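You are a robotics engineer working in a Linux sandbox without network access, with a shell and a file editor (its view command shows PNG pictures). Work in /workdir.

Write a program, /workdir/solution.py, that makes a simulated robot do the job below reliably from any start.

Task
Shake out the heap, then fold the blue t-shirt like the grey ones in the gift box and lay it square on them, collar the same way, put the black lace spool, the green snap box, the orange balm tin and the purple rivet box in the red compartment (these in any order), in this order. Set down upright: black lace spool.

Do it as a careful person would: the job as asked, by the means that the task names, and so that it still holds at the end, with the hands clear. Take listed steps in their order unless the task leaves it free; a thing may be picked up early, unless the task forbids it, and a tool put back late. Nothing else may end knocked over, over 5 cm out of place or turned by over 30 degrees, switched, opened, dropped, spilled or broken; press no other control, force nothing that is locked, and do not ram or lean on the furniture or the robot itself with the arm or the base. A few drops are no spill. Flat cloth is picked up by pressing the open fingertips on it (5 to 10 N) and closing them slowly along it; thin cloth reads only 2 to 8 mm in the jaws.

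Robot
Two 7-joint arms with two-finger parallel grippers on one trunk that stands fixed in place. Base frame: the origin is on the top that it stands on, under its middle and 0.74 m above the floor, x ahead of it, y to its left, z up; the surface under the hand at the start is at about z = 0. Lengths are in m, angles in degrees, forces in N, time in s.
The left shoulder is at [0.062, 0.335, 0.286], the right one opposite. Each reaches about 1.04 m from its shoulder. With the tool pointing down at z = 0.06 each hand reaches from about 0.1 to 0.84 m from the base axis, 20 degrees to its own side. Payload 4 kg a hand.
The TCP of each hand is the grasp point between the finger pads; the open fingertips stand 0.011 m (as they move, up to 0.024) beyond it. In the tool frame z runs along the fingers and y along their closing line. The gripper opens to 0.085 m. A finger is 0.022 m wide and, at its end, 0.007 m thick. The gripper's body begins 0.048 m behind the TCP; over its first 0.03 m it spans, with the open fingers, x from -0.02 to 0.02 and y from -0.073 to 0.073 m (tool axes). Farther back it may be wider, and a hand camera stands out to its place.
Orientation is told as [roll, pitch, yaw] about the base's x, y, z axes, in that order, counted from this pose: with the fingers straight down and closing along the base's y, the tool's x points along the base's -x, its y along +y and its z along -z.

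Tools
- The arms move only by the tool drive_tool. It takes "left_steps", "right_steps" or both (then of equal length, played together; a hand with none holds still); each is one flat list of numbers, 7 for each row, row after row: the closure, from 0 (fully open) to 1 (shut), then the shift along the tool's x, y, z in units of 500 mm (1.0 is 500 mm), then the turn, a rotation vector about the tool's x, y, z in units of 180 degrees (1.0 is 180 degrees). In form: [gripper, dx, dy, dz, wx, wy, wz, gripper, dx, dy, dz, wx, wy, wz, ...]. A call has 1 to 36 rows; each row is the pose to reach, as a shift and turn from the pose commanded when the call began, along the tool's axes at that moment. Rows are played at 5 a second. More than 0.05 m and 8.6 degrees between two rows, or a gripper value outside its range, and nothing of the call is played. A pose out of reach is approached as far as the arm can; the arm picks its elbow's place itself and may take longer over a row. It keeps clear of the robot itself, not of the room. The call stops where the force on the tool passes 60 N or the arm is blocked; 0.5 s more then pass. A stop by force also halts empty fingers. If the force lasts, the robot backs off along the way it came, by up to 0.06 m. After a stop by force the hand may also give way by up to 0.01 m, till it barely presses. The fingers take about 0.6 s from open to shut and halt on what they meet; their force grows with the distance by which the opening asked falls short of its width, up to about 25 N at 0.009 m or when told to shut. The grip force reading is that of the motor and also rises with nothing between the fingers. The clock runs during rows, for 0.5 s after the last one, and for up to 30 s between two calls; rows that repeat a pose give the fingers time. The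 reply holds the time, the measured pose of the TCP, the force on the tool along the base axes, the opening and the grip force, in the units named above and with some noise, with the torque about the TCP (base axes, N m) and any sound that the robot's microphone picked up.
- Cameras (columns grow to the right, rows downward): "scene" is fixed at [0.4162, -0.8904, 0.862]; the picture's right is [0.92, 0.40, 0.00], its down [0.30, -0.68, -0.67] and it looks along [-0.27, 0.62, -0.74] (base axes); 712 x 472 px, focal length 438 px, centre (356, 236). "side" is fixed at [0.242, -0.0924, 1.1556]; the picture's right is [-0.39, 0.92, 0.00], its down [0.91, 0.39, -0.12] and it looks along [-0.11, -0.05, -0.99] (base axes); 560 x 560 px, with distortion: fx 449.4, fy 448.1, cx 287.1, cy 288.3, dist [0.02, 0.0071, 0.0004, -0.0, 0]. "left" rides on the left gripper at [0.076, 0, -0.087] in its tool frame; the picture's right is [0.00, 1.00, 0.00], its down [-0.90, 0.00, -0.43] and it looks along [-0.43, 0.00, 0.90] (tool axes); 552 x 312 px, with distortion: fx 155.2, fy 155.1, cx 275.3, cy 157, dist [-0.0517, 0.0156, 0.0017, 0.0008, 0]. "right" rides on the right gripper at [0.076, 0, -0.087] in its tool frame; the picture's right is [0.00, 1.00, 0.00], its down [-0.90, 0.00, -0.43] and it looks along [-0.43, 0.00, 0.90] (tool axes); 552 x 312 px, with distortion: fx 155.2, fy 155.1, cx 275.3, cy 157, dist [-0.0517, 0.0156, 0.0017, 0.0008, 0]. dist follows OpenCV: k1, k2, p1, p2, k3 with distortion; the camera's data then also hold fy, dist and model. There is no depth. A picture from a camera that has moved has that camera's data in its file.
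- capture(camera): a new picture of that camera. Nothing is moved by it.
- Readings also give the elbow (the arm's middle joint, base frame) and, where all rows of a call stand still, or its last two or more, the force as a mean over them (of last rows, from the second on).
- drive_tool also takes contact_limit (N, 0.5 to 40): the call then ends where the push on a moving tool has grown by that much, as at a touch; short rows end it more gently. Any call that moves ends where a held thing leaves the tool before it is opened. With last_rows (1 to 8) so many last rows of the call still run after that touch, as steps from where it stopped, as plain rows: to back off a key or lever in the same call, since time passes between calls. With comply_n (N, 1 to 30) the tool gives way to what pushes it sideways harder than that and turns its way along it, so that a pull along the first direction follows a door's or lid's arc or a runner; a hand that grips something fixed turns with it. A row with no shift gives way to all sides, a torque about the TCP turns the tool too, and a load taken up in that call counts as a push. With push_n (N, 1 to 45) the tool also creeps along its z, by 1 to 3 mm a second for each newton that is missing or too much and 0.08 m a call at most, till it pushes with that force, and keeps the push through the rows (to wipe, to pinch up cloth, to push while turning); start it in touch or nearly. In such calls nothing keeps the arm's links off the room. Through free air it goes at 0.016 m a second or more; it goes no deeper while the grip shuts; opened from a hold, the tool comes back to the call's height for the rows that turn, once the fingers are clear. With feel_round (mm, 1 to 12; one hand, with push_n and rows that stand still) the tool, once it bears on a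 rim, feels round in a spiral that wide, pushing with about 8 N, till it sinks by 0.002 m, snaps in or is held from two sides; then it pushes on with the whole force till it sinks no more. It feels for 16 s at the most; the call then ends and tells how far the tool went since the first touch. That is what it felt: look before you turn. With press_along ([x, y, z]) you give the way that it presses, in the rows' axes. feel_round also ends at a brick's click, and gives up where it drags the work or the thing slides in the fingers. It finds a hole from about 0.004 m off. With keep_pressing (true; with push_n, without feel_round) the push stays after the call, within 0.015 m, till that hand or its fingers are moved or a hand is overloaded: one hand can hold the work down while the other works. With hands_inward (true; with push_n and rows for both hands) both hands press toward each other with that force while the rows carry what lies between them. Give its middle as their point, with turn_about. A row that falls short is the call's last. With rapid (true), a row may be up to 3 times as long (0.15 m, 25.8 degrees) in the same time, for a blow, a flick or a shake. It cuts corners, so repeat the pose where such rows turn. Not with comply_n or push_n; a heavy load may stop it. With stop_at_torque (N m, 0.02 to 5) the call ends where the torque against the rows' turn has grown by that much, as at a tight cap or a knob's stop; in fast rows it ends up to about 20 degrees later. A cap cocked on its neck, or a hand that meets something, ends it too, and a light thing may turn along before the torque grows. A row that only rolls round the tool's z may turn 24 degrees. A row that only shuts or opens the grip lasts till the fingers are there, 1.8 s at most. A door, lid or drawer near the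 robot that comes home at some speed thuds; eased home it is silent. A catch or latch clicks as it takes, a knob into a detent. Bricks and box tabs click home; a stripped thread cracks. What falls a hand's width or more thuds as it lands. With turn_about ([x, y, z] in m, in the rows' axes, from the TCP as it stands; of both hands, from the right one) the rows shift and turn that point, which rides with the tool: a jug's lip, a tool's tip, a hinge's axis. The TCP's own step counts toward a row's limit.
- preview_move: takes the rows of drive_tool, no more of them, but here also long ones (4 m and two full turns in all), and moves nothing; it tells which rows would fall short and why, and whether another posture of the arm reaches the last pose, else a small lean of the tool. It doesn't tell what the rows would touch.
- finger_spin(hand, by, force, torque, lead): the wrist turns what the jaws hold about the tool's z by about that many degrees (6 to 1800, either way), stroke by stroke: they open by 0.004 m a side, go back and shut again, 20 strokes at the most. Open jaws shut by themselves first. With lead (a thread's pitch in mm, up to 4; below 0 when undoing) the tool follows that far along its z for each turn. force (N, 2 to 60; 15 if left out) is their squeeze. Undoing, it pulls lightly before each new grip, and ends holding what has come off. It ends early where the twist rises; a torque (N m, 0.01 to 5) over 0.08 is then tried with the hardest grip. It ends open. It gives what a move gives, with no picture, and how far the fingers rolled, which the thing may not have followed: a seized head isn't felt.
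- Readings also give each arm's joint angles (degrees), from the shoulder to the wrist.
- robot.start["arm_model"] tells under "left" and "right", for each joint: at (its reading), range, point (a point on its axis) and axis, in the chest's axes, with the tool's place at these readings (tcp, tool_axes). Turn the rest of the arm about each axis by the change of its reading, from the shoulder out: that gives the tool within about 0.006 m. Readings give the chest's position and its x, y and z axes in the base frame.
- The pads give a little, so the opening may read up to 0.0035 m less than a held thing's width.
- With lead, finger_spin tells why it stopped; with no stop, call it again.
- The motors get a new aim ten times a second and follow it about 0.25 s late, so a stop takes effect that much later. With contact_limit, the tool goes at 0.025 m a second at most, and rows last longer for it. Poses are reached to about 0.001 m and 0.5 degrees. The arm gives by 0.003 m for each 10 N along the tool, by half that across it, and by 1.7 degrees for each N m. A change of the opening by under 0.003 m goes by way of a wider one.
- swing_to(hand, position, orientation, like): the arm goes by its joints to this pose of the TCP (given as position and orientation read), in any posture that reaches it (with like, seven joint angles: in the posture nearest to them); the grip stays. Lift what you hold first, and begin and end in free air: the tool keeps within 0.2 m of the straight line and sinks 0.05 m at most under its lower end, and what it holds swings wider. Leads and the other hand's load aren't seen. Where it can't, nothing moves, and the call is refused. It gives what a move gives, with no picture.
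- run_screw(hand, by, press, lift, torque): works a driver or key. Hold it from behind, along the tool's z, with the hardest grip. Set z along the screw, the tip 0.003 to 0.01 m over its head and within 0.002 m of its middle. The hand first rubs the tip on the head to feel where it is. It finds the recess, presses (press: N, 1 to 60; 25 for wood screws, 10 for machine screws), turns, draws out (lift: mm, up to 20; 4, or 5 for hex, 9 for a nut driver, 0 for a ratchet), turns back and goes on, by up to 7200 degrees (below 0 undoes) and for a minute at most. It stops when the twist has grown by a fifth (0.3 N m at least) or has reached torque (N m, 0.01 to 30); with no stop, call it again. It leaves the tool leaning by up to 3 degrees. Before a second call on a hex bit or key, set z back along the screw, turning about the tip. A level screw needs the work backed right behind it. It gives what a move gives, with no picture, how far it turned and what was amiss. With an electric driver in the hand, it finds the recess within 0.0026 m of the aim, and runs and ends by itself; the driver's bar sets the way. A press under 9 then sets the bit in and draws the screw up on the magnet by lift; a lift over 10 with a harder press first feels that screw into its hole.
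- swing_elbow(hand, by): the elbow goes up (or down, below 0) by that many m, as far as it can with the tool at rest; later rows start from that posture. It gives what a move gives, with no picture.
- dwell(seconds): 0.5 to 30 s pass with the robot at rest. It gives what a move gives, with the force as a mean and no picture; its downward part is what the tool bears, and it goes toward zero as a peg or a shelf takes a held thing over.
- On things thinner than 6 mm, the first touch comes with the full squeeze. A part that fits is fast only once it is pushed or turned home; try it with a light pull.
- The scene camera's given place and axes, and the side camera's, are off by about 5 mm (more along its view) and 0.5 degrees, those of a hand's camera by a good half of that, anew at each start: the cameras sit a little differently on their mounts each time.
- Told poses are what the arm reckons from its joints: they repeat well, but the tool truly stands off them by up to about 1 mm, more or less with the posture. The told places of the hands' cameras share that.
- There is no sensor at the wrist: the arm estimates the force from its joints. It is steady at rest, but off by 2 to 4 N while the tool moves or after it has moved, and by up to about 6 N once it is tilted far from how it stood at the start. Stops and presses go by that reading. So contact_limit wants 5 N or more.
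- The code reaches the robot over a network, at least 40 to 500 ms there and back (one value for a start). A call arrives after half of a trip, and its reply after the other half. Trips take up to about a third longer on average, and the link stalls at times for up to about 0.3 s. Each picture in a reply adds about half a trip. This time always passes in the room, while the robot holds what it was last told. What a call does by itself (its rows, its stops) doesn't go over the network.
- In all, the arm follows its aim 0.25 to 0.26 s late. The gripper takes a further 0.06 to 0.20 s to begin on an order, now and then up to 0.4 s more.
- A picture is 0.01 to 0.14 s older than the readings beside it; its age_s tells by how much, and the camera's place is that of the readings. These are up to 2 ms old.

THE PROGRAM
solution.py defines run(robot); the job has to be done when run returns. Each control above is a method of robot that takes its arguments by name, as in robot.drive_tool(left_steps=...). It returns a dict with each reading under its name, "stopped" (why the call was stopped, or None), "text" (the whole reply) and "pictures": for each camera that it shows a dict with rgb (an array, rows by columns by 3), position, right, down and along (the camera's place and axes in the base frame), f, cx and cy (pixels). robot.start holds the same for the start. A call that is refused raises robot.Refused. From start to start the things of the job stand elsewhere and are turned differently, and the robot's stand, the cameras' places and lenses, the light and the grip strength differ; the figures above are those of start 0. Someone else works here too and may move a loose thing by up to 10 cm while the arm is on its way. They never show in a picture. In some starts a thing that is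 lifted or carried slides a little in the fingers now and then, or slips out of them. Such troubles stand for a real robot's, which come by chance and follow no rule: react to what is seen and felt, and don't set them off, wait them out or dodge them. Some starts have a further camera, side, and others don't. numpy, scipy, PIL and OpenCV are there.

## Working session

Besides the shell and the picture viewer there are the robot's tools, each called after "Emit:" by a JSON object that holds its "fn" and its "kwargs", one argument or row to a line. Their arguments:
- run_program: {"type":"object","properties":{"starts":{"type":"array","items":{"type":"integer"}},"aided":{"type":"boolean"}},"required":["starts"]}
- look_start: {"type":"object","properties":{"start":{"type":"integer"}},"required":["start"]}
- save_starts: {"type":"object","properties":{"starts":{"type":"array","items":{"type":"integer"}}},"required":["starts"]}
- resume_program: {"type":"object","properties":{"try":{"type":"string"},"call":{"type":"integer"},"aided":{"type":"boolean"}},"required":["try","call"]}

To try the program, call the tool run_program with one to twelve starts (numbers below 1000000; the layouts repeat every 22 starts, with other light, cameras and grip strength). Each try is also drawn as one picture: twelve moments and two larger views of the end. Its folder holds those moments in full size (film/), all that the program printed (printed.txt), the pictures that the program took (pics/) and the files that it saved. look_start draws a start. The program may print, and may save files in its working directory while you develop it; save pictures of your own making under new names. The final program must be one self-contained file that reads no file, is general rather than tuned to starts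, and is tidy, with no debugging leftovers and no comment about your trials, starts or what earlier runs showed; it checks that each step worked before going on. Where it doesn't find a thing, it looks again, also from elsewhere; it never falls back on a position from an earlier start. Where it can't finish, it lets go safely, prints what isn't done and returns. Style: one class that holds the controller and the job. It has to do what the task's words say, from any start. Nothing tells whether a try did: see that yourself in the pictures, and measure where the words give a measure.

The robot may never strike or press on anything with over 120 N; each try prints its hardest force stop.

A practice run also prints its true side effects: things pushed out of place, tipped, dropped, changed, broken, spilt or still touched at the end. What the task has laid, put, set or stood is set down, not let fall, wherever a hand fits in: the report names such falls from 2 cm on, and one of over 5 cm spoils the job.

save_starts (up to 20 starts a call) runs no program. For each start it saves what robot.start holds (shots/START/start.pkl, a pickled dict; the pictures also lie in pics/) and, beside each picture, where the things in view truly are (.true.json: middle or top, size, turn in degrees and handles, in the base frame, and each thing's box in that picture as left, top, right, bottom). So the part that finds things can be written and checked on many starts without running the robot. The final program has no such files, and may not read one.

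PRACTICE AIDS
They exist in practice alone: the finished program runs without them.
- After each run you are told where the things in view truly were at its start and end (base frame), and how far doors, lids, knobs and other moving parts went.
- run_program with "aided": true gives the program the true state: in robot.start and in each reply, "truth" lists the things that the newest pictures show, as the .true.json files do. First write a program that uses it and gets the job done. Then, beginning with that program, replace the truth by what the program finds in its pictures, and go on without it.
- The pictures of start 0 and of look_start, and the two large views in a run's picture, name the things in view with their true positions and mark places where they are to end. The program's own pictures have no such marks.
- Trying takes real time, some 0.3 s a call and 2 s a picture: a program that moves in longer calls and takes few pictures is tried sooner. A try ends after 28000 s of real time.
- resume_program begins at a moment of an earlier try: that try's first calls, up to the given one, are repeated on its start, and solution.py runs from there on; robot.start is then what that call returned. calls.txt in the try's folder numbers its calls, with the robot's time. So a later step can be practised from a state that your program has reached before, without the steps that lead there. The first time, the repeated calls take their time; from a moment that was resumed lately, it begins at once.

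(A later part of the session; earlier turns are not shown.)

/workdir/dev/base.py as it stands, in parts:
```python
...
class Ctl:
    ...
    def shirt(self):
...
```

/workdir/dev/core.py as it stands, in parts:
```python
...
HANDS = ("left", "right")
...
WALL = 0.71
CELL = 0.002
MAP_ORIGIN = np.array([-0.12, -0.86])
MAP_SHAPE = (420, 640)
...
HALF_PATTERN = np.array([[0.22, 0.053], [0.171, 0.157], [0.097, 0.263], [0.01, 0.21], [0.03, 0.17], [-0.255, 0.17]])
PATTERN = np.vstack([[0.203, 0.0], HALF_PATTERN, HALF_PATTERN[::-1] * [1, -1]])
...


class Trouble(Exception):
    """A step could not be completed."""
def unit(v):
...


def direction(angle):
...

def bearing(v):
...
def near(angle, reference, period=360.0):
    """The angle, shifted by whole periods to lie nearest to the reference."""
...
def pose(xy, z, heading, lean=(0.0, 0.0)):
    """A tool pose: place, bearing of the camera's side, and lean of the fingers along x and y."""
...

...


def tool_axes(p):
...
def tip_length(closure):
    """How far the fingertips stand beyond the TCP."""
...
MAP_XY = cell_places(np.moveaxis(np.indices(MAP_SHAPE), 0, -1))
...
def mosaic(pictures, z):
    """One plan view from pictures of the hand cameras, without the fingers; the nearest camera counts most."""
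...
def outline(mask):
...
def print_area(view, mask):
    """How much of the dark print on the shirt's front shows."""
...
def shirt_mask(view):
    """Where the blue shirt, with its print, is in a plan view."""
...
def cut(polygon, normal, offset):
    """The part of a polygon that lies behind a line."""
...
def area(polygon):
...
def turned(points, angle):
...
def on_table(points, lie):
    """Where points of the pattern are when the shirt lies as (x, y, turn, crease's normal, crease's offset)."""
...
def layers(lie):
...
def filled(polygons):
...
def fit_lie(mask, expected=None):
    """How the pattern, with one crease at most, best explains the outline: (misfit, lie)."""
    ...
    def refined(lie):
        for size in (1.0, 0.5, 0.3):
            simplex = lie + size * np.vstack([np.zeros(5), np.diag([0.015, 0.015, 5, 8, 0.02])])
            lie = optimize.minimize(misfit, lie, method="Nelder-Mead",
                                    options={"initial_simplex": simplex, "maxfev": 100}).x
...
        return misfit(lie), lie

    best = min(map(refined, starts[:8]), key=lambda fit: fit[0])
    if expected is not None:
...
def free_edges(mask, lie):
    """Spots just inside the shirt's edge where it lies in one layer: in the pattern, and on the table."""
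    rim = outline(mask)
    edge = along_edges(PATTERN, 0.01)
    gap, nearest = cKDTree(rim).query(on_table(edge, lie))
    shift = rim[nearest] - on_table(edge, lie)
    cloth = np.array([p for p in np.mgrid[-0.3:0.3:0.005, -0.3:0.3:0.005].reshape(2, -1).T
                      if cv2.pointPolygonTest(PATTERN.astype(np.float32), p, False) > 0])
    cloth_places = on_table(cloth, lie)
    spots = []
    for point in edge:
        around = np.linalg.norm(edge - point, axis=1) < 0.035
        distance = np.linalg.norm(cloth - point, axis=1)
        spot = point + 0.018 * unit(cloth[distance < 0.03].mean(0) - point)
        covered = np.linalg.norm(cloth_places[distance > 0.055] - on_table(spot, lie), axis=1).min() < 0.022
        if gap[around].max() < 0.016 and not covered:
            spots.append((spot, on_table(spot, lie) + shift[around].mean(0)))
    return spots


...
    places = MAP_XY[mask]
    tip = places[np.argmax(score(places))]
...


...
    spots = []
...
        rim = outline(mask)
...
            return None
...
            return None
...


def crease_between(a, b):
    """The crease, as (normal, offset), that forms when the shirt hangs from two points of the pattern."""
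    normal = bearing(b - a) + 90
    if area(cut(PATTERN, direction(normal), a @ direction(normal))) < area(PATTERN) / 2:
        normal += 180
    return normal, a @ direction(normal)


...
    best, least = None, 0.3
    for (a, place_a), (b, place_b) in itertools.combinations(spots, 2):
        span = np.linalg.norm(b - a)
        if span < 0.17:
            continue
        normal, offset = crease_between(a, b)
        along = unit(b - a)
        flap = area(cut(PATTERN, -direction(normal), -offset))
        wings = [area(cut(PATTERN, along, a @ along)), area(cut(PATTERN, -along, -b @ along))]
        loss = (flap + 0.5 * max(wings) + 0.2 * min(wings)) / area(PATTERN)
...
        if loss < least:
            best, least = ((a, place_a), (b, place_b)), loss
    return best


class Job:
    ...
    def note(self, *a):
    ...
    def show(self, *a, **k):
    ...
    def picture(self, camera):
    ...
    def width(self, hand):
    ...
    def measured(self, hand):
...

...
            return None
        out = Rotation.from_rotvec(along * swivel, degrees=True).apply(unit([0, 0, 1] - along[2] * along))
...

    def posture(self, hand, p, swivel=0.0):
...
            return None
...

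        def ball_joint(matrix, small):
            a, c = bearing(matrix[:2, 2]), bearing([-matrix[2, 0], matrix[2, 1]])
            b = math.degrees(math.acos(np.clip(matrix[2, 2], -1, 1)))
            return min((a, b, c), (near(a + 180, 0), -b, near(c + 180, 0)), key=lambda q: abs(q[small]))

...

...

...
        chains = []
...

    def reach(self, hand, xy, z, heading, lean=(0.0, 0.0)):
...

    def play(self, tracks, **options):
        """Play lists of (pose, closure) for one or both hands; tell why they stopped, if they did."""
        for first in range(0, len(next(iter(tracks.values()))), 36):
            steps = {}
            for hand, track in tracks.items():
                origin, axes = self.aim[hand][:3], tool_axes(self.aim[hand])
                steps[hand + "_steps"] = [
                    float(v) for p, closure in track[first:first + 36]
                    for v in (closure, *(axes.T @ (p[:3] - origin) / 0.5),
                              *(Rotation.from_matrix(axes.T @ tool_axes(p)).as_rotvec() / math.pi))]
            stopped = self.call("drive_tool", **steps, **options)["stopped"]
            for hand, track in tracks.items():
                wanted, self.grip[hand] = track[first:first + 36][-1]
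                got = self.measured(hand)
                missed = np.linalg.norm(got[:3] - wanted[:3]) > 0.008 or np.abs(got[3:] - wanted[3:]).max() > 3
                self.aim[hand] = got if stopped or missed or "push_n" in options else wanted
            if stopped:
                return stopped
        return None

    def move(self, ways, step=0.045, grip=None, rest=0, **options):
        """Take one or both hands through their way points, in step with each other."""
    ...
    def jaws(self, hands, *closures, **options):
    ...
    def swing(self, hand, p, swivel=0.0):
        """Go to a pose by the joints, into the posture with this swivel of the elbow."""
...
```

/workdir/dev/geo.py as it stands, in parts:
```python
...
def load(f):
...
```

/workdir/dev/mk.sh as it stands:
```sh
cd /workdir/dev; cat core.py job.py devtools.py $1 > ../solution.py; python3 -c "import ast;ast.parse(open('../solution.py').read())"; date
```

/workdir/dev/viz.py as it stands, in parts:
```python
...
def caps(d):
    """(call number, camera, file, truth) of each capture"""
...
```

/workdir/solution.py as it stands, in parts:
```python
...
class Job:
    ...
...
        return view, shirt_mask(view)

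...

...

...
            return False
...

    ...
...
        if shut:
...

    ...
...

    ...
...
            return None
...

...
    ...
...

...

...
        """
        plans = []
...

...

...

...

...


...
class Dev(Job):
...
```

View /workdir/dev/m1.png

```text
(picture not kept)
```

```bash
cd /workdir/dev; python3 - <<'E'
s=open('core.py').read()
a=s.index("    def posture(self");b=s.index("    def play(self")
s=s[:a]+'''    def skeleton(self, hand, p, swivel=0.0):
        """Shoulder, elbow and wrist for a pose, with the elbow swivelled from the top; None if out of reach."""
        shoulder, wrist = self.shoulder[hand], p[:3] - HAND_LENGTH * tool_axes(p)[:, 2]
        reach, along = np.linalg.norm(wrist - shoulder), unit(wrist - shoulder)
        if not UPPER_ARM - FOREARM < reach < UPPER_ARM + FOREARM:
            return None
        out = Rotation.from_rotvec(along * swivel, degrees=True).apply(unit([0, 0, 1] - along[2] * along))
        foot = (UPPER_ARM ** 2 - FOREARM ** 2 + reach ** 2) / (2 * reach)
        return shoulder, shoulder + foot * along + math.sqrt(UPPER_ARM ** 2 - foot ** 2) * out, wrist

    def posture(self, hand, p, swivel=0.0):
        """Joint angles for a pose; None if out of reach."""
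        joints = self.skeleton(hand, p, swivel)
        if joints is None:
            return None
        upper, fore = (unit(v) for v in np.diff(joints, axis=0))
        hinge = unit(np.cross(upper, fore))

        def ball_joint(matrix, small):
            a, c = bearing(matrix[:2, 2]), bearing([-matrix[2, 0], matrix[2, 1]])
            b = math.degrees(math.acos(np.clip(matrix[2, 2], -1, 1)))
            return min((a, b, c), (near(a + 180, 0), -b, near(c + 180, 0)), key=lambda q: abs(q[small]))

        q1, q2, q3 = ball_joint(np.column_stack([np.cross(hinge, upper), hinge, upper]), 2)
        q5, q6, q7 = ball_joint(np.vstack([np.cross(hinge, fore), hinge, fore]) @ (tool_axes(p) * [-1, -1, 1]), 0)
        side = SIDE[hand]
        return np.array([-side * q1, q2, side * q3, math.degrees(math.acos(upper @ fore)), side * q5, q6, side * q7])

    def at_ease(self, hand, p, swivel=0.0):
        q = self.posture(hand, p, swivel)
        return q is not None and 30 < q[3] < 141 and abs(q[5]) < 108 and self.skeleton(hand, p)[2][0] < WALL - 0.085

    def arm_gap(self, poses):
        """About how far the two arms stay from each other."""
        chains = []
        for hand, p in poses.items():
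            joints = [self.shoulder[hand] * [1, 1, 0], *self.skeleton(hand, p), p[:3] - 0.08 * tool_axes(p)[:, 2]]
            chains.append(np.vstack([np.linspace(a, b, 15) for a, b in zip(joints, joints[1:])]))
        return cKDTree(chains[0]).query(chains[1])[0].min() - 0.1

    def reach(self, hand, xy, z, heading, lean=(0.0, 0.0)):
        """The pose with the least further lean, outward or inward, that the arm takes with ease."""
        azimuth = self.azimuth(hand, xy)
        heading = np.clip(heading, azimuth - 160, azimuth + 160)
        for extra in sorted(range(-50, 80, 2), key=abs):
            p = pose(xy, z, heading, lean + extra * direction(azimuth))
            if self.at_ease(hand, p):
                return p
        raise Trouble(f"the {hand} hand cannot reach {np.round(xy, 2)}")

    def reach_both(self, goals):
        """Poses for both hands, given as the arguments of reach, leaning so that the arms stay apart."""
        best, widest = None, -1.0
        for extras in sorted(itertools.product(range(0, 50, 8), repeat=2), key=sum):
            poses = {}
            for (hand, goal), extra in zip(goals.items(), extras):
                poses[hand] = self.reach(hand, *goal)
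                poses[hand][4:] += extra * direction(self.azimuth(hand, goal[0]))
            if all(self.at_ease(h, p) for h, p in poses.items()) and self.arm_gap(poses) > widest:
                best, widest = poses, self.arm_gap(poses)
                if widest > 0.06:
                    break
        return best

    def heading_for(self, hand, xy, closing):
        """The camera's side for jaws that close along this bearing, well within the wrist's range."""
        return near(closing + 90, self.azimuth(hand, xy), 180)

'''+s[b:]
s=s.replace('''CELL = 0.002
''','''SIDE = {"left": 1, "right": -1}
UPPER_ARM, FOREARM, HAND_LENGTH = 0.421, 0.314, 0.31
WALL = 0.71
CELL = 0.002
''')
s=s.replace('''            spots.append((spot, on_table(spot, lie) + shift[around].mean(0)))''','''            spots.append((spot, on_table(spot, lie) + shift[around].mean(0)))''')
s=s.replace('''def best_pair(spots):
    """The two spots from which the shirt would hang most open, with its hem corners free; None if none will do."""''','''def best_pair(spots, lie):
    """The two spots from which the shirt would hang most open; None if none will do."""''')
s=s.replace('''        if loss < least:
''','''        loss += sum(0.08 for p in (a, b) if abs(p @ direction(lie[3]) - lie[4]) < 0.025)
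        if loss < least:
''')
open('core.py','w').write(s)
E
cat > job.py <<'E'

    # ------------------------------------------------------------------ cloth handling

    def survey(self, z=0.004):
        """Raise both hands over the free part of the table and look at the shirt."""
        self.move({"left": self.reach("left", (0.46, 0.0), 0.42, 0.0),
                   "right": self.reach("right", (0.35, -0.27), 0.42, 0.0)})
        view = mosaic([self.picture(h) for h in HANDS], z)
        return view, shirt_mask(view)

    def pinch_choices(self, hand, xy, heading, opening):
        """Poses with both fingertips on the table at a spot, as (cost, pose), the most upright first."""
        choices = []
        for turn, lean in itertools.product(range(-90, 91, 15), range(-35, 36, 5)):
            z = tip_length(opening) * math.cos(math.radians(lean)) + 0.011 * abs(math.sin(math.radians(lean)))
            p = pose(xy, z, heading + turn, lean * direction(heading + turn))
            if abs(p[3] - self.azimuth(hand, xy)) < 155 and self.at_ease(hand, p):
                choices.append((abs(turn) / 3 + abs(lean), p))
        return sorted(choices, key=lambda choice: choice[0])[:30]

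    def pinch_poses(self, spots, opening=0.5):
        """The best poses for pinching at spots given as (place, heading) for each hand: (cost, poses)."""
        options = itertools.product(*(self.pinch_choices(h, *spot, opening) for h, spot in spots.items()))
        for option in sorted(options, key=lambda o: sum(cost for cost, _ in o)):
            poses = {h: p for h, (_, p) in zip(spots, option)}
            if len(poses) == 1 or self.arm_gap(poses) > 0.045:
                return sum(cost for cost, _ in option), poses
        return math.inf, None

    def pinch(self, poses, opening=0.5, z=0.0):
        """Press the open fingertips on the cloth and close them along it; tell whether every hand has cloth."""
        self.move({h: [raised(p, z + 0.1), raised(p, z + 0.022)] for h, p in poses.items()}, grip=opening)
        if any(np.linalg.norm(self.aim[h][:2] - p[:2]) > 0.01 for h, p in poses.items()):
            self.note('NOT THERE')
            return False
        self.move({h: raised(p, z + 0.004) for h, p in poses.items()}, step=0.01)
        self.jaws(poses, opening, opening, *np.linspace(opening, 1, 5), push_n=7)
        self.move({h: raised(self.aim[h], 0.07) for h in poses})
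        self.note('pinched', [self.width(h) for h in poses])
        return self.holds(poses)

    def holds(self, hands):
        return all(self.width(h) > 0.0008 for h in hands)

    def shake(self, hands, depth=0.12):
        self.play({h: [(raised(self.aim[h], -dz), 1.0) for dz in (depth, depth, 0, 0) * 2] for h in hands}, rapid=True)

    def release(self, hands, opening=0.4, rise=0.08):
        self.play({h: [(raised(self.aim[h], dz), opening) for dz in (0, 0.01, rise / 2, rise)] for h in hands})

    def put_down(self):
        """Lower whatever cloth the hands still hold on the free part of the table, and let go."""
        holding = [h for h in HANDS if self.grip[h] == 1 and self.holds([h])]
        if len(holding) == 1 and self.aim[holding[0]][2] > 0.15:
            ways = {h: [self.rest(h)] * 2 for h in HANDS}
            hand = holding[0]
            ways[hand] = [self.reach(hand, (0.48, -0.1), self.aim[hand][2], self.aim[hand][3]),
                          self.reach(hand, (0.48, -0.1 + 0.27 * SIDE[hand]), 0.05, self.aim[hand][3])]
            self.move(ways)
        elif holding:
            self.move({h: self.reach(h, self.aim[h][:2], 0.05, self.aim[h][3]) for h in holding})
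        shut = [h for h in HANDS if self.grip[h] == 1]
        if shut:
            self.release(shut)

    def rest(self, hand):
        return self.reach(hand, (0.42, {"left": 0.33, "right": -0.5}[hand]), 0.4, 0.0)

    def pair(self, middle, z, turn, span, headings):
        """Both hands level, this far apart, the left one at the bearing turn from the right one."""
        return self.reach_both({h: (middle + SIDE[h] * span / 2 * direction(turn), z, headings[h]) for h in HANDS})

    def pair_now(self):
        left, right = self.aim["left"][:2], self.aim["right"][:2]
        return (left + right) / 2, near(bearing(left - right), 90), np.linalg.norm(left - right)

    def move_pair(self, stages, **options):
        return self.move({h: [stage[h] for stage in stages] for h in HANDS}, **options)

    def trail(self, spot, closing):
        """Lift the shirt by one spot, shake it and draw it out along the table; give its far end."""
        poses = self.pinch_poses({"right": (spot, self.heading_for("right", spot, closing))})[1]
        if poses is None:
            return None
        self.move({"left": self.rest("left")})
        if not self.pinch(poses):
            return None
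        top = self.reach("right", (0.46, -0.02), 0.66, -20.0, 45 * direction(38))
        self.move({"right": [self.reach("right", self.aim["right"][:2], 0.22, self.aim["right"][3]), top]})
        self.shake(["right"])
        if not self.holds(["right"]):
            return None
        self.move({"right": [self.reach("right", (0.5, 0.1), 0.62, -20.0, 50 * direction(45)),
                             self.reach("right", (0.52, -0.5), 0.1, -90.0),
                             self.reach("right", (0.52, -0.68), 0.045, -90.0)],
                   "left": [self.rest("left"), *[self.reach("left", (0.43, y), 0.38, 0.0) for y in (0.0, -0.12)]]})
        view = mosaic([self.picture("left")], 0.005)
        mask = shirt_mask(view)
        if not (mask.any() and self.holds(["right"])):
            return None
        held = self.aim["right"][:2]
        end = corner(mask, lambda p: np.linalg.norm(p - held, axis=1))
        self.show("trail", view, mask, [end, held])
        self.note("length", np.linalg.norm(end - held))
        return end

    def spread(self, headings, turn, widest, length, end, drawn):
        """Lift the shirt held in both hands, stretch and shake it, and draw it flat along drawn up to end."""
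        middle, turn_now, span = self.pair_now()
        span = min(span, widest)
        before = {h: self.aim[h][3] for h in HANDS}
        above, top = np.array([0.41, -0.08]), max(length + 0.1, 0.5)
        stages = []
        for rise, share in ((0.3, 0), (0.6, 0.1), (0.85, 0.25), (1, 0.5), (1, 0.75), (1, 1)):
            stages.append(self.pair(middle + rise * (above - middle), 0.1 + rise * (top - 0.1), turn_now + share * (turn - turn_now),
                                    span - 0.01, {h: before[h] + share * (headings[h] - before[h]) for h in HANDS}))
        self.move_pair(stages)
        if not self.holds(HANDS):
            return False
        apart = (widest - span + 0.01) / 2 * np.array([*direction(turn), 0, 0, 0, 0])
        taut = self.move({h: self.aim[h] + SIDE[h] * apart for h in HANDS}, contact_limit=6)
        span = self.pair_now()[2] - (0.008 if taut else 0.0)
        self.note('span', span, widest, bool(taut))
        if taut:
            self.move_pair([self.pair(above, top, turn, span, headings)])
        self.shake(HANDS, 0.09)
        self.picture('scene')
        if not self.holds(HANDS):
            return False
        run = min(length + 0.11, 0.52)
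        way = [(run, length + 0.05), (run - 0.1, length - 0.02), (0.05, 0.07), (0.0, 0.032)]
        stages = [self.pair(end - back * direction(drawn), z, turn, span, headings) for back, z in way]
        self.move_pair(stages[:1])
        self.move_pair(stages[1:])
        held = self.holds(HANDS)
        if held:
            self.release(HANDS)
        return held

    def spread_by_ends(self, mask, away, tries=3):
        """Find two far-apart ends of the crumpled shirt and spread it between them."""
        spot = corner(mask, lambda p: p @ direction(away))
        closing = bearing(spot - MAP_XY[mask].mean(0)) + 90
        for left_over in reversed(range(tries)):
            spot, closing = self.trail(spot, closing), 0.0
            if spot is None:
                return False
            if np.linalg.norm(spot - self.aim["right"][:2]) > 0.44 or not left_over:
                break
            self.release(["right"])
        poses = self.pinch_poses({"left": (spot, -90.0)})[1]
        if poses is None or not self.pinch(poses):
            return False
        return self.spread({"left": -90.0, "right": -90.0}, 90.0, 0.55, 0.35, np.array([0.62, -0.1]), 0.0)

    def take_pair(self, picks, lie, turn):
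        """Pinch two spots, each (in the pattern, on the table), to bring the hands to the bearing turn(spots).

        Gives the spots by hand, that bearing, and the headings at which the cloth will hang untwisted.
        """
        plans = []
        for left, right in (picks, picks[::-1]):
            spots, along = {"left": left, "right": right}, unit(left[0] - right[0])
            line, goal = near(bearing(left[1] - right[1]), 90), turn(spots)
            if abs(line - 90) > 110:
                continue
            wanted, changes = {}, {}
            for hand, (point, place) in spots.items():
                local = near(bearing(on_table(point + 0.001 * along, lie) - on_table(point, lie)), line)
                changes[hand] = goal - local
                start, finish = self.azimuth(hand, place), self.azimuth(hand, (0.42, -0.15))
                wanted[hand] = place, near(local, (start + finish - changes[hand]) / 2, 180)
            cost, poses = self.pinch_poses(wanted)
            if poses:
                headings = {h: wanted[h][1] + changes[h] for h in HANDS}
                plans.append((cost + abs(line - 90) / 10 + abs(goal - line) / 10, poses, spots, goal, headings))
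        if plans:
            _, poses, *plan = min(plans, key=lambda plan: plan[0])
            if self.pinch(poses):
                return plan
        return None

    def spread_by_pair(self, picks, lie):
        """Spread the shirt by two known spots of its edge; give the way it should then lie."""
        plan = self.take_pair(picks, lie, lambda spots: 90.0)
        if plan is None:
            return None
        spots, turn, headings = plan
        a, b = spots["right"][0], spots["left"][0]
        normal, offset = crease_between(a, b)
        length, end = offset - (PATTERN @ direction(normal)).min(), np.array([0.64, -0.09])
        if not self.spread(headings, turn, np.linalg.norm(b - a), length, end, 0.0):
            return None
        mirrored = (b - a) @ direction(normal + 90) < 0
        normal, middle = (-normal, (a + b) / 2 * [1, -1]) if mirrored else (normal, (a + b) / 2)
        return np.array([*(end - turned(middle, -normal)), -normal, normal, offset])

    def lay_by_hem(self, picks, lie, face_up):
        """Spread the shirt by its hem corners so that it comes to lie face down where it is folded."""
        def turn(spots):
            keeps_face = FLAT[2] + 90 * np.sign(spots["left"][0][1])
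            return near(keeps_face + 180 * face_up, 90)

        plan = self.take_pair(picks, lie, turn)
        if plan is None:
            return None
        end = on_table(HEM_SPOT * [1, 0], FLAT)
        return FLAT if self.spread(plan[2], plan[1], 2 * HEM_SPOT[1], 0.46, end, FLAT[2] + 180) else None

    def open_out(self, expected=None, first=True):
        """Shake the heap out and spread the shirt until it lies flat, face down, ready to be folded."""
        for attempt in range(7):
            view, mask = self.survey()
            misfit, lie = fit_lie(mask, expected)
            openness, face_up = mask.sum() * CELL ** 2 / area(PATTERN), print_area(view, mask) > 0.001
            self.note('STATE', attempt, 'misfit', misfit, 'open', openness, 'up', face_up, lie)
            hem = hem_corners(mask, lie) if misfit < 0.2 and openness > 0.7 else None
            pair = best_pair(free_edges(mask, lie), lie) if misfit < 0.2 and not hem else None
            self.show('state', view, mask, [p[1] for p in hem or pair or ()], layers(lie))
            if hem and openness > 0.92 and not face_up and abs(near(lie[2] - FLAT[2], 0)) < 15:
                return lie
            if hem:
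                expected = self.lay_by_hem(hem, lie, face_up)
            elif pair:
                expected = self.spread_by_pair(pair, lie)
            else:
                expected = None
                self.spread_by_ends(mask, 35.0 if first else 180.0, 2 if first else 1)
            first = False
            self.put_down()
E
python3 - <<'E'
s=open('core.py').read()
s=s.replace('''def at_height(p, z):
    return np.array([p[0], p[1], z, *p[3:]])
''','''def raised(p, by):
    return p + [0, 0, by, 0, 0, 0]
''')
s=s.replace('''def crease_between(''','''def corner(mask, score):
    """A spot just inside the cloth at the place that scores highest."""
    places = MAP_XY[mask]
    tip = places[np.argmax(score(places))]
    return places[np.linalg.norm(places - tip, axis=1) < 0.033].mean(0)


def hem_corners(mask, lie):
    """Spots inside both hem corners, in the pattern and on the table; None unless both corners lie free."""
    spots = []
    for spot in (HEM_SPOT, HEM_SPOT * [1, -1]):
        tip = spot + 0.018 * np.sign(spot)
        place, outward = on_table(tip, lie), turned(unit(np.sign(spot)), lie[2])
        rim = outline(mask)
        rim = rim[np.linalg.norm(rim - place, axis=1) < 0.1]
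        if spot @ direction(lie[3]) > lie[4] + 0.01 or not len(rim):
            return None
        seen = rim[np.argmax(rim @ outward)]
        if np.linalg.norm(seen - place) > 0.05:
            return None
        spots.append((spot, seen - 0.022 * outward))
    return spots if np.linalg.norm(spots[0][1] - spots[1][1]) > 2 * HEM_SPOT[1] - 0.06 else None


def crease_between(''')
s=s.replace('''HALF_PATTERN[::-1] * [1, -1]])
''','''HALF_PATTERN[::-1] * [1, -1]])
HEM_SPOT = HALF_PATTERN[-1] + [0.018, -0.018]
FLAT = np.array([0.434, -0.08, 98.0, 0.0, 1.0])
''')
s=s.replace('''        return misfit(lie), lie

    best = min''','''        if area(cut(PATTERN, direction(lie[3]), lie[4])) < area(PATTERN) / 2:
            origin = lie[:2] + turned(2 * lie[4] * direction(lie[3]), lie[2])
            lie = np.array([*origin, lie[2] + 2 * lie[3] + 180, 180 - lie[3], -lie[4]])
        return misfit(lie), lie

    best = min''')
open('core.py','w').write(s)
import core as C,numpy as np
lie=np.array([0.3,0.1,40,70,-0.05]);origin = lie[:2] + C.turned(2 * lie[4] * C.direction(lie[3]), lie[2]);l2=np.array([*origin, lie[2] + 2 * lie[3] + 180, 180 - lie[3], -lie[4]])
print(np.abs(C.on_table(C.PATTERN,lie)-C.on_table(C.PATTERN*[1,-1],l2)).max())
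E
cat > e4.py <<'E'

def run(robot):
    j=Dev(robot)
    j.swing('left', j.reach('left',(0.44,0.1),0.4,0.0))
    j.swing('right', j.reach('right',(0.35,-0.27),0.42,0.0))
    j.open_out()
E
cat > fake.py <<'E'
"""A stand-in robot without physics, to catch plain errors and unreachable poses before a real try."""
import sys,pickle,numpy as np,math
sys.path.insert(0,'/workdir')
import solution as S
from scipy.spatial.transform import Rotation as Rot
from geo import load
class Fake:
    class Refused(Exception): pass
    def __init__(s,pics=()):
        s.start=pickle.load(open('/workdir/shots/0/start.pkl','rb'));s.r=dict(s.start);s.r['text']='';s.pics=list(pics);s.j=S.Job(s);s.worst=[];s.w=0.004
    def R(s,h): return Rot.from_euler('xyz',s.r[h+'_orientation'],degrees=True).as_matrix()*[-1,1,-1]
    def drive_tool(s,**a):
        st={h:(np.array(s.r[h+'_position']),s.R(h),np.reshape(a[h+'_steps'],(-1,7))) for h in S.HANDS if h+'_steps' in a}
        n={len(v[2]) for v in st.values()};assert len(n)==1;n=n.pop();assert 1<=n<=36
        k=3 if a.get('rapid') else 1;warn=set()
        for i in range(n):
            for h,(p,R,rows) in st.items():
                P=p+R@rows[i,1:4]*0.5;RR=R@Rot.from_rotvec(rows[i,4:]*math.pi).as_matrix()
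                assert np.linalg.norm(P-s.r[h+'_position'])<=0.05*k+1e-6 and Rot.from_matrix(RR.T@s.R(h)).magnitude()<=math.radians(8.6*k) and 0<=rows[i,0]<=1,(h,i)
                s.r[h+'_position']=P.tolist();s.r[h+'_orientation']=Rot.from_matrix(RR*[-1,1,-1]).as_euler('xyz',degrees=True).tolist()
                s.r[h+'_gripper_width']=max(s.w,0.085*(1-rows[i,0]))
            s.j.now=s.r;ps={h:s.j.measured(h) for h in S.HANDS};ok=True
            for h in st:
                q=s.j.posture(h,ps[h])
                if q is None: warn.add(h+' out of reach');ok=False;continue
                s.r[h+'_joint angles']=q.tolist()
                if q[3]>145 or abs(q[5])>117 or abs(q[6])>172: warn.add(h+' limit '+('q4' if q[3]>145 else 'q6' if abs(q[5])>117 else 'q7'))
                w=s.j.skeleton(h,ps[h])[2]
                if w[0]>0.645 or w[2]>0.92 or (ps[h][:3]+S.tool_axes(ps[h])@[0.1,0,-0.09])[0]>0.7: warn.add(h+' room')
            if ok and s.j.arm_gap(ps)<0.025: warn.add('gap')
        s.r['time']+=n/5+0.8
        if warn: print('WARN t=%.1f'%s.r['time'],warn,{h:ps[h].round(2).tolist() for h in st})
        return dict(s.r)
    def swing_to(s,hand,position,orientation,like=None):
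        s.r[hand+'_position']=position;s.r[hand+'_orientation']=orientation;return dict(s.r)
    def dwell(s,seconds): return dict(s.r)
    def capture(s,camera):
        p=s.start['pictures'][camera]
        if camera in S.HANDS:
            p=load(s.pics.pop(0))
        return {**s.r,'pictures':{camera:p}}
E
sh mk.sh e4.py; mkdir -p tmp; cat > t2.py <<'E'
from fake import *
from viz import caps
import os,time
cs=caps('../runs/005_start5');H=[os.path.abspath(c[2]) for c in cs if c[1]!='scene'];os.chdir('tmp')
f=Fake([H[0],H[0],H[1],H[2],H[4],H[5]]);t=time.time()
try: S.run(f)
except IndexError as e: print('end',f.r['time'],time.time()-t)
for ang in (0,40,80,-80,100,180):
  for up in (0,1):
    j=S.Dev(f);j.now=dict(f.r);j.swing('left', j.reach('left',(0.46,0.0),0.42,0.0));j.swing('right', j.reach('right',(0.35,-0.27),0.42,0.0))
    lie=np.array([0.43,-0.09,ang,0,1.]);m=S.filled(S.layers(lie))>0;t=time.time()
    print(ang,up,j.lay_by_hem(S.hem_corners(m,lie),lie,up) is not None,{h:j.aim[h].round(2).tolist() for h in S.HANDS},round(time.time()-t,1))
E
python3 t2.py
```

```text
1.249000902703301e-16
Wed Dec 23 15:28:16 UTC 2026Traceback (most recent call last):
  File "/workdir/dev/t2.py", line 6, in <module>
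    try: S.run(f)
         ~~~~~^^^
  File "/workdir/solution.py", line 770, in run
    j.open_out()
    ~~~~~~~~~~^^
  File "/workdir/solution.py", line 719, in open_out
    expected = self.spread_by_pair(pair, lie)
  File "/workdir/solution.py", line 686, in spread_by_pair
    if not self.spread(headings, turn, np.linalg.norm(b - a), length, end, 0.0):
           ~~~~~~~~~~~^^^^^^^^^^^^^^^^^^^^^^^^^^^^^^^^^^^^^^^^^^^^^^^^^^^^^^^^^
  File "/workdir/solution.py", line 626, in spread
    stages = [self.pair(end - back * direction(drawn), z, turn, span, headings) for back, z in way]
              ~~~~~~~~~^^^^^^^^^^^^^^^^^^^^^^^^^^^^^^^^^^^^^^^^^^^^^^^^^^^^^^^^
  File "/workdir/solution.py", line 565, in pair
    return self.reach_both({h: (middle + SIDE[h] * span / 2 * direction(turn), z, headings[h]) for h in HANDS})
           ~~~~~~~~~~~~~~~^^^^^^^^^^^^^^^^^^^^^^^^^^^^^^^^^^^^^^^^^^^^^^^^^^^^^^^^^^^^^^^^^^^^^^^^^^^^^^^^^^^^^
  File "/workdir/solution.py", line 437, in reach_both
    poses[hand] = self.reach(hand, *goal)
                  ~~~~~~~~~~^^^^^^^^^^^^^
  File "/workdir/solution.py", line 429, in reach
    raise Trouble(f"the {hand} hand cannot reach {np.round(xy, 2)}")
solution.Trouble: the right hand cannot reach [ 0.12 -0.25]
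```

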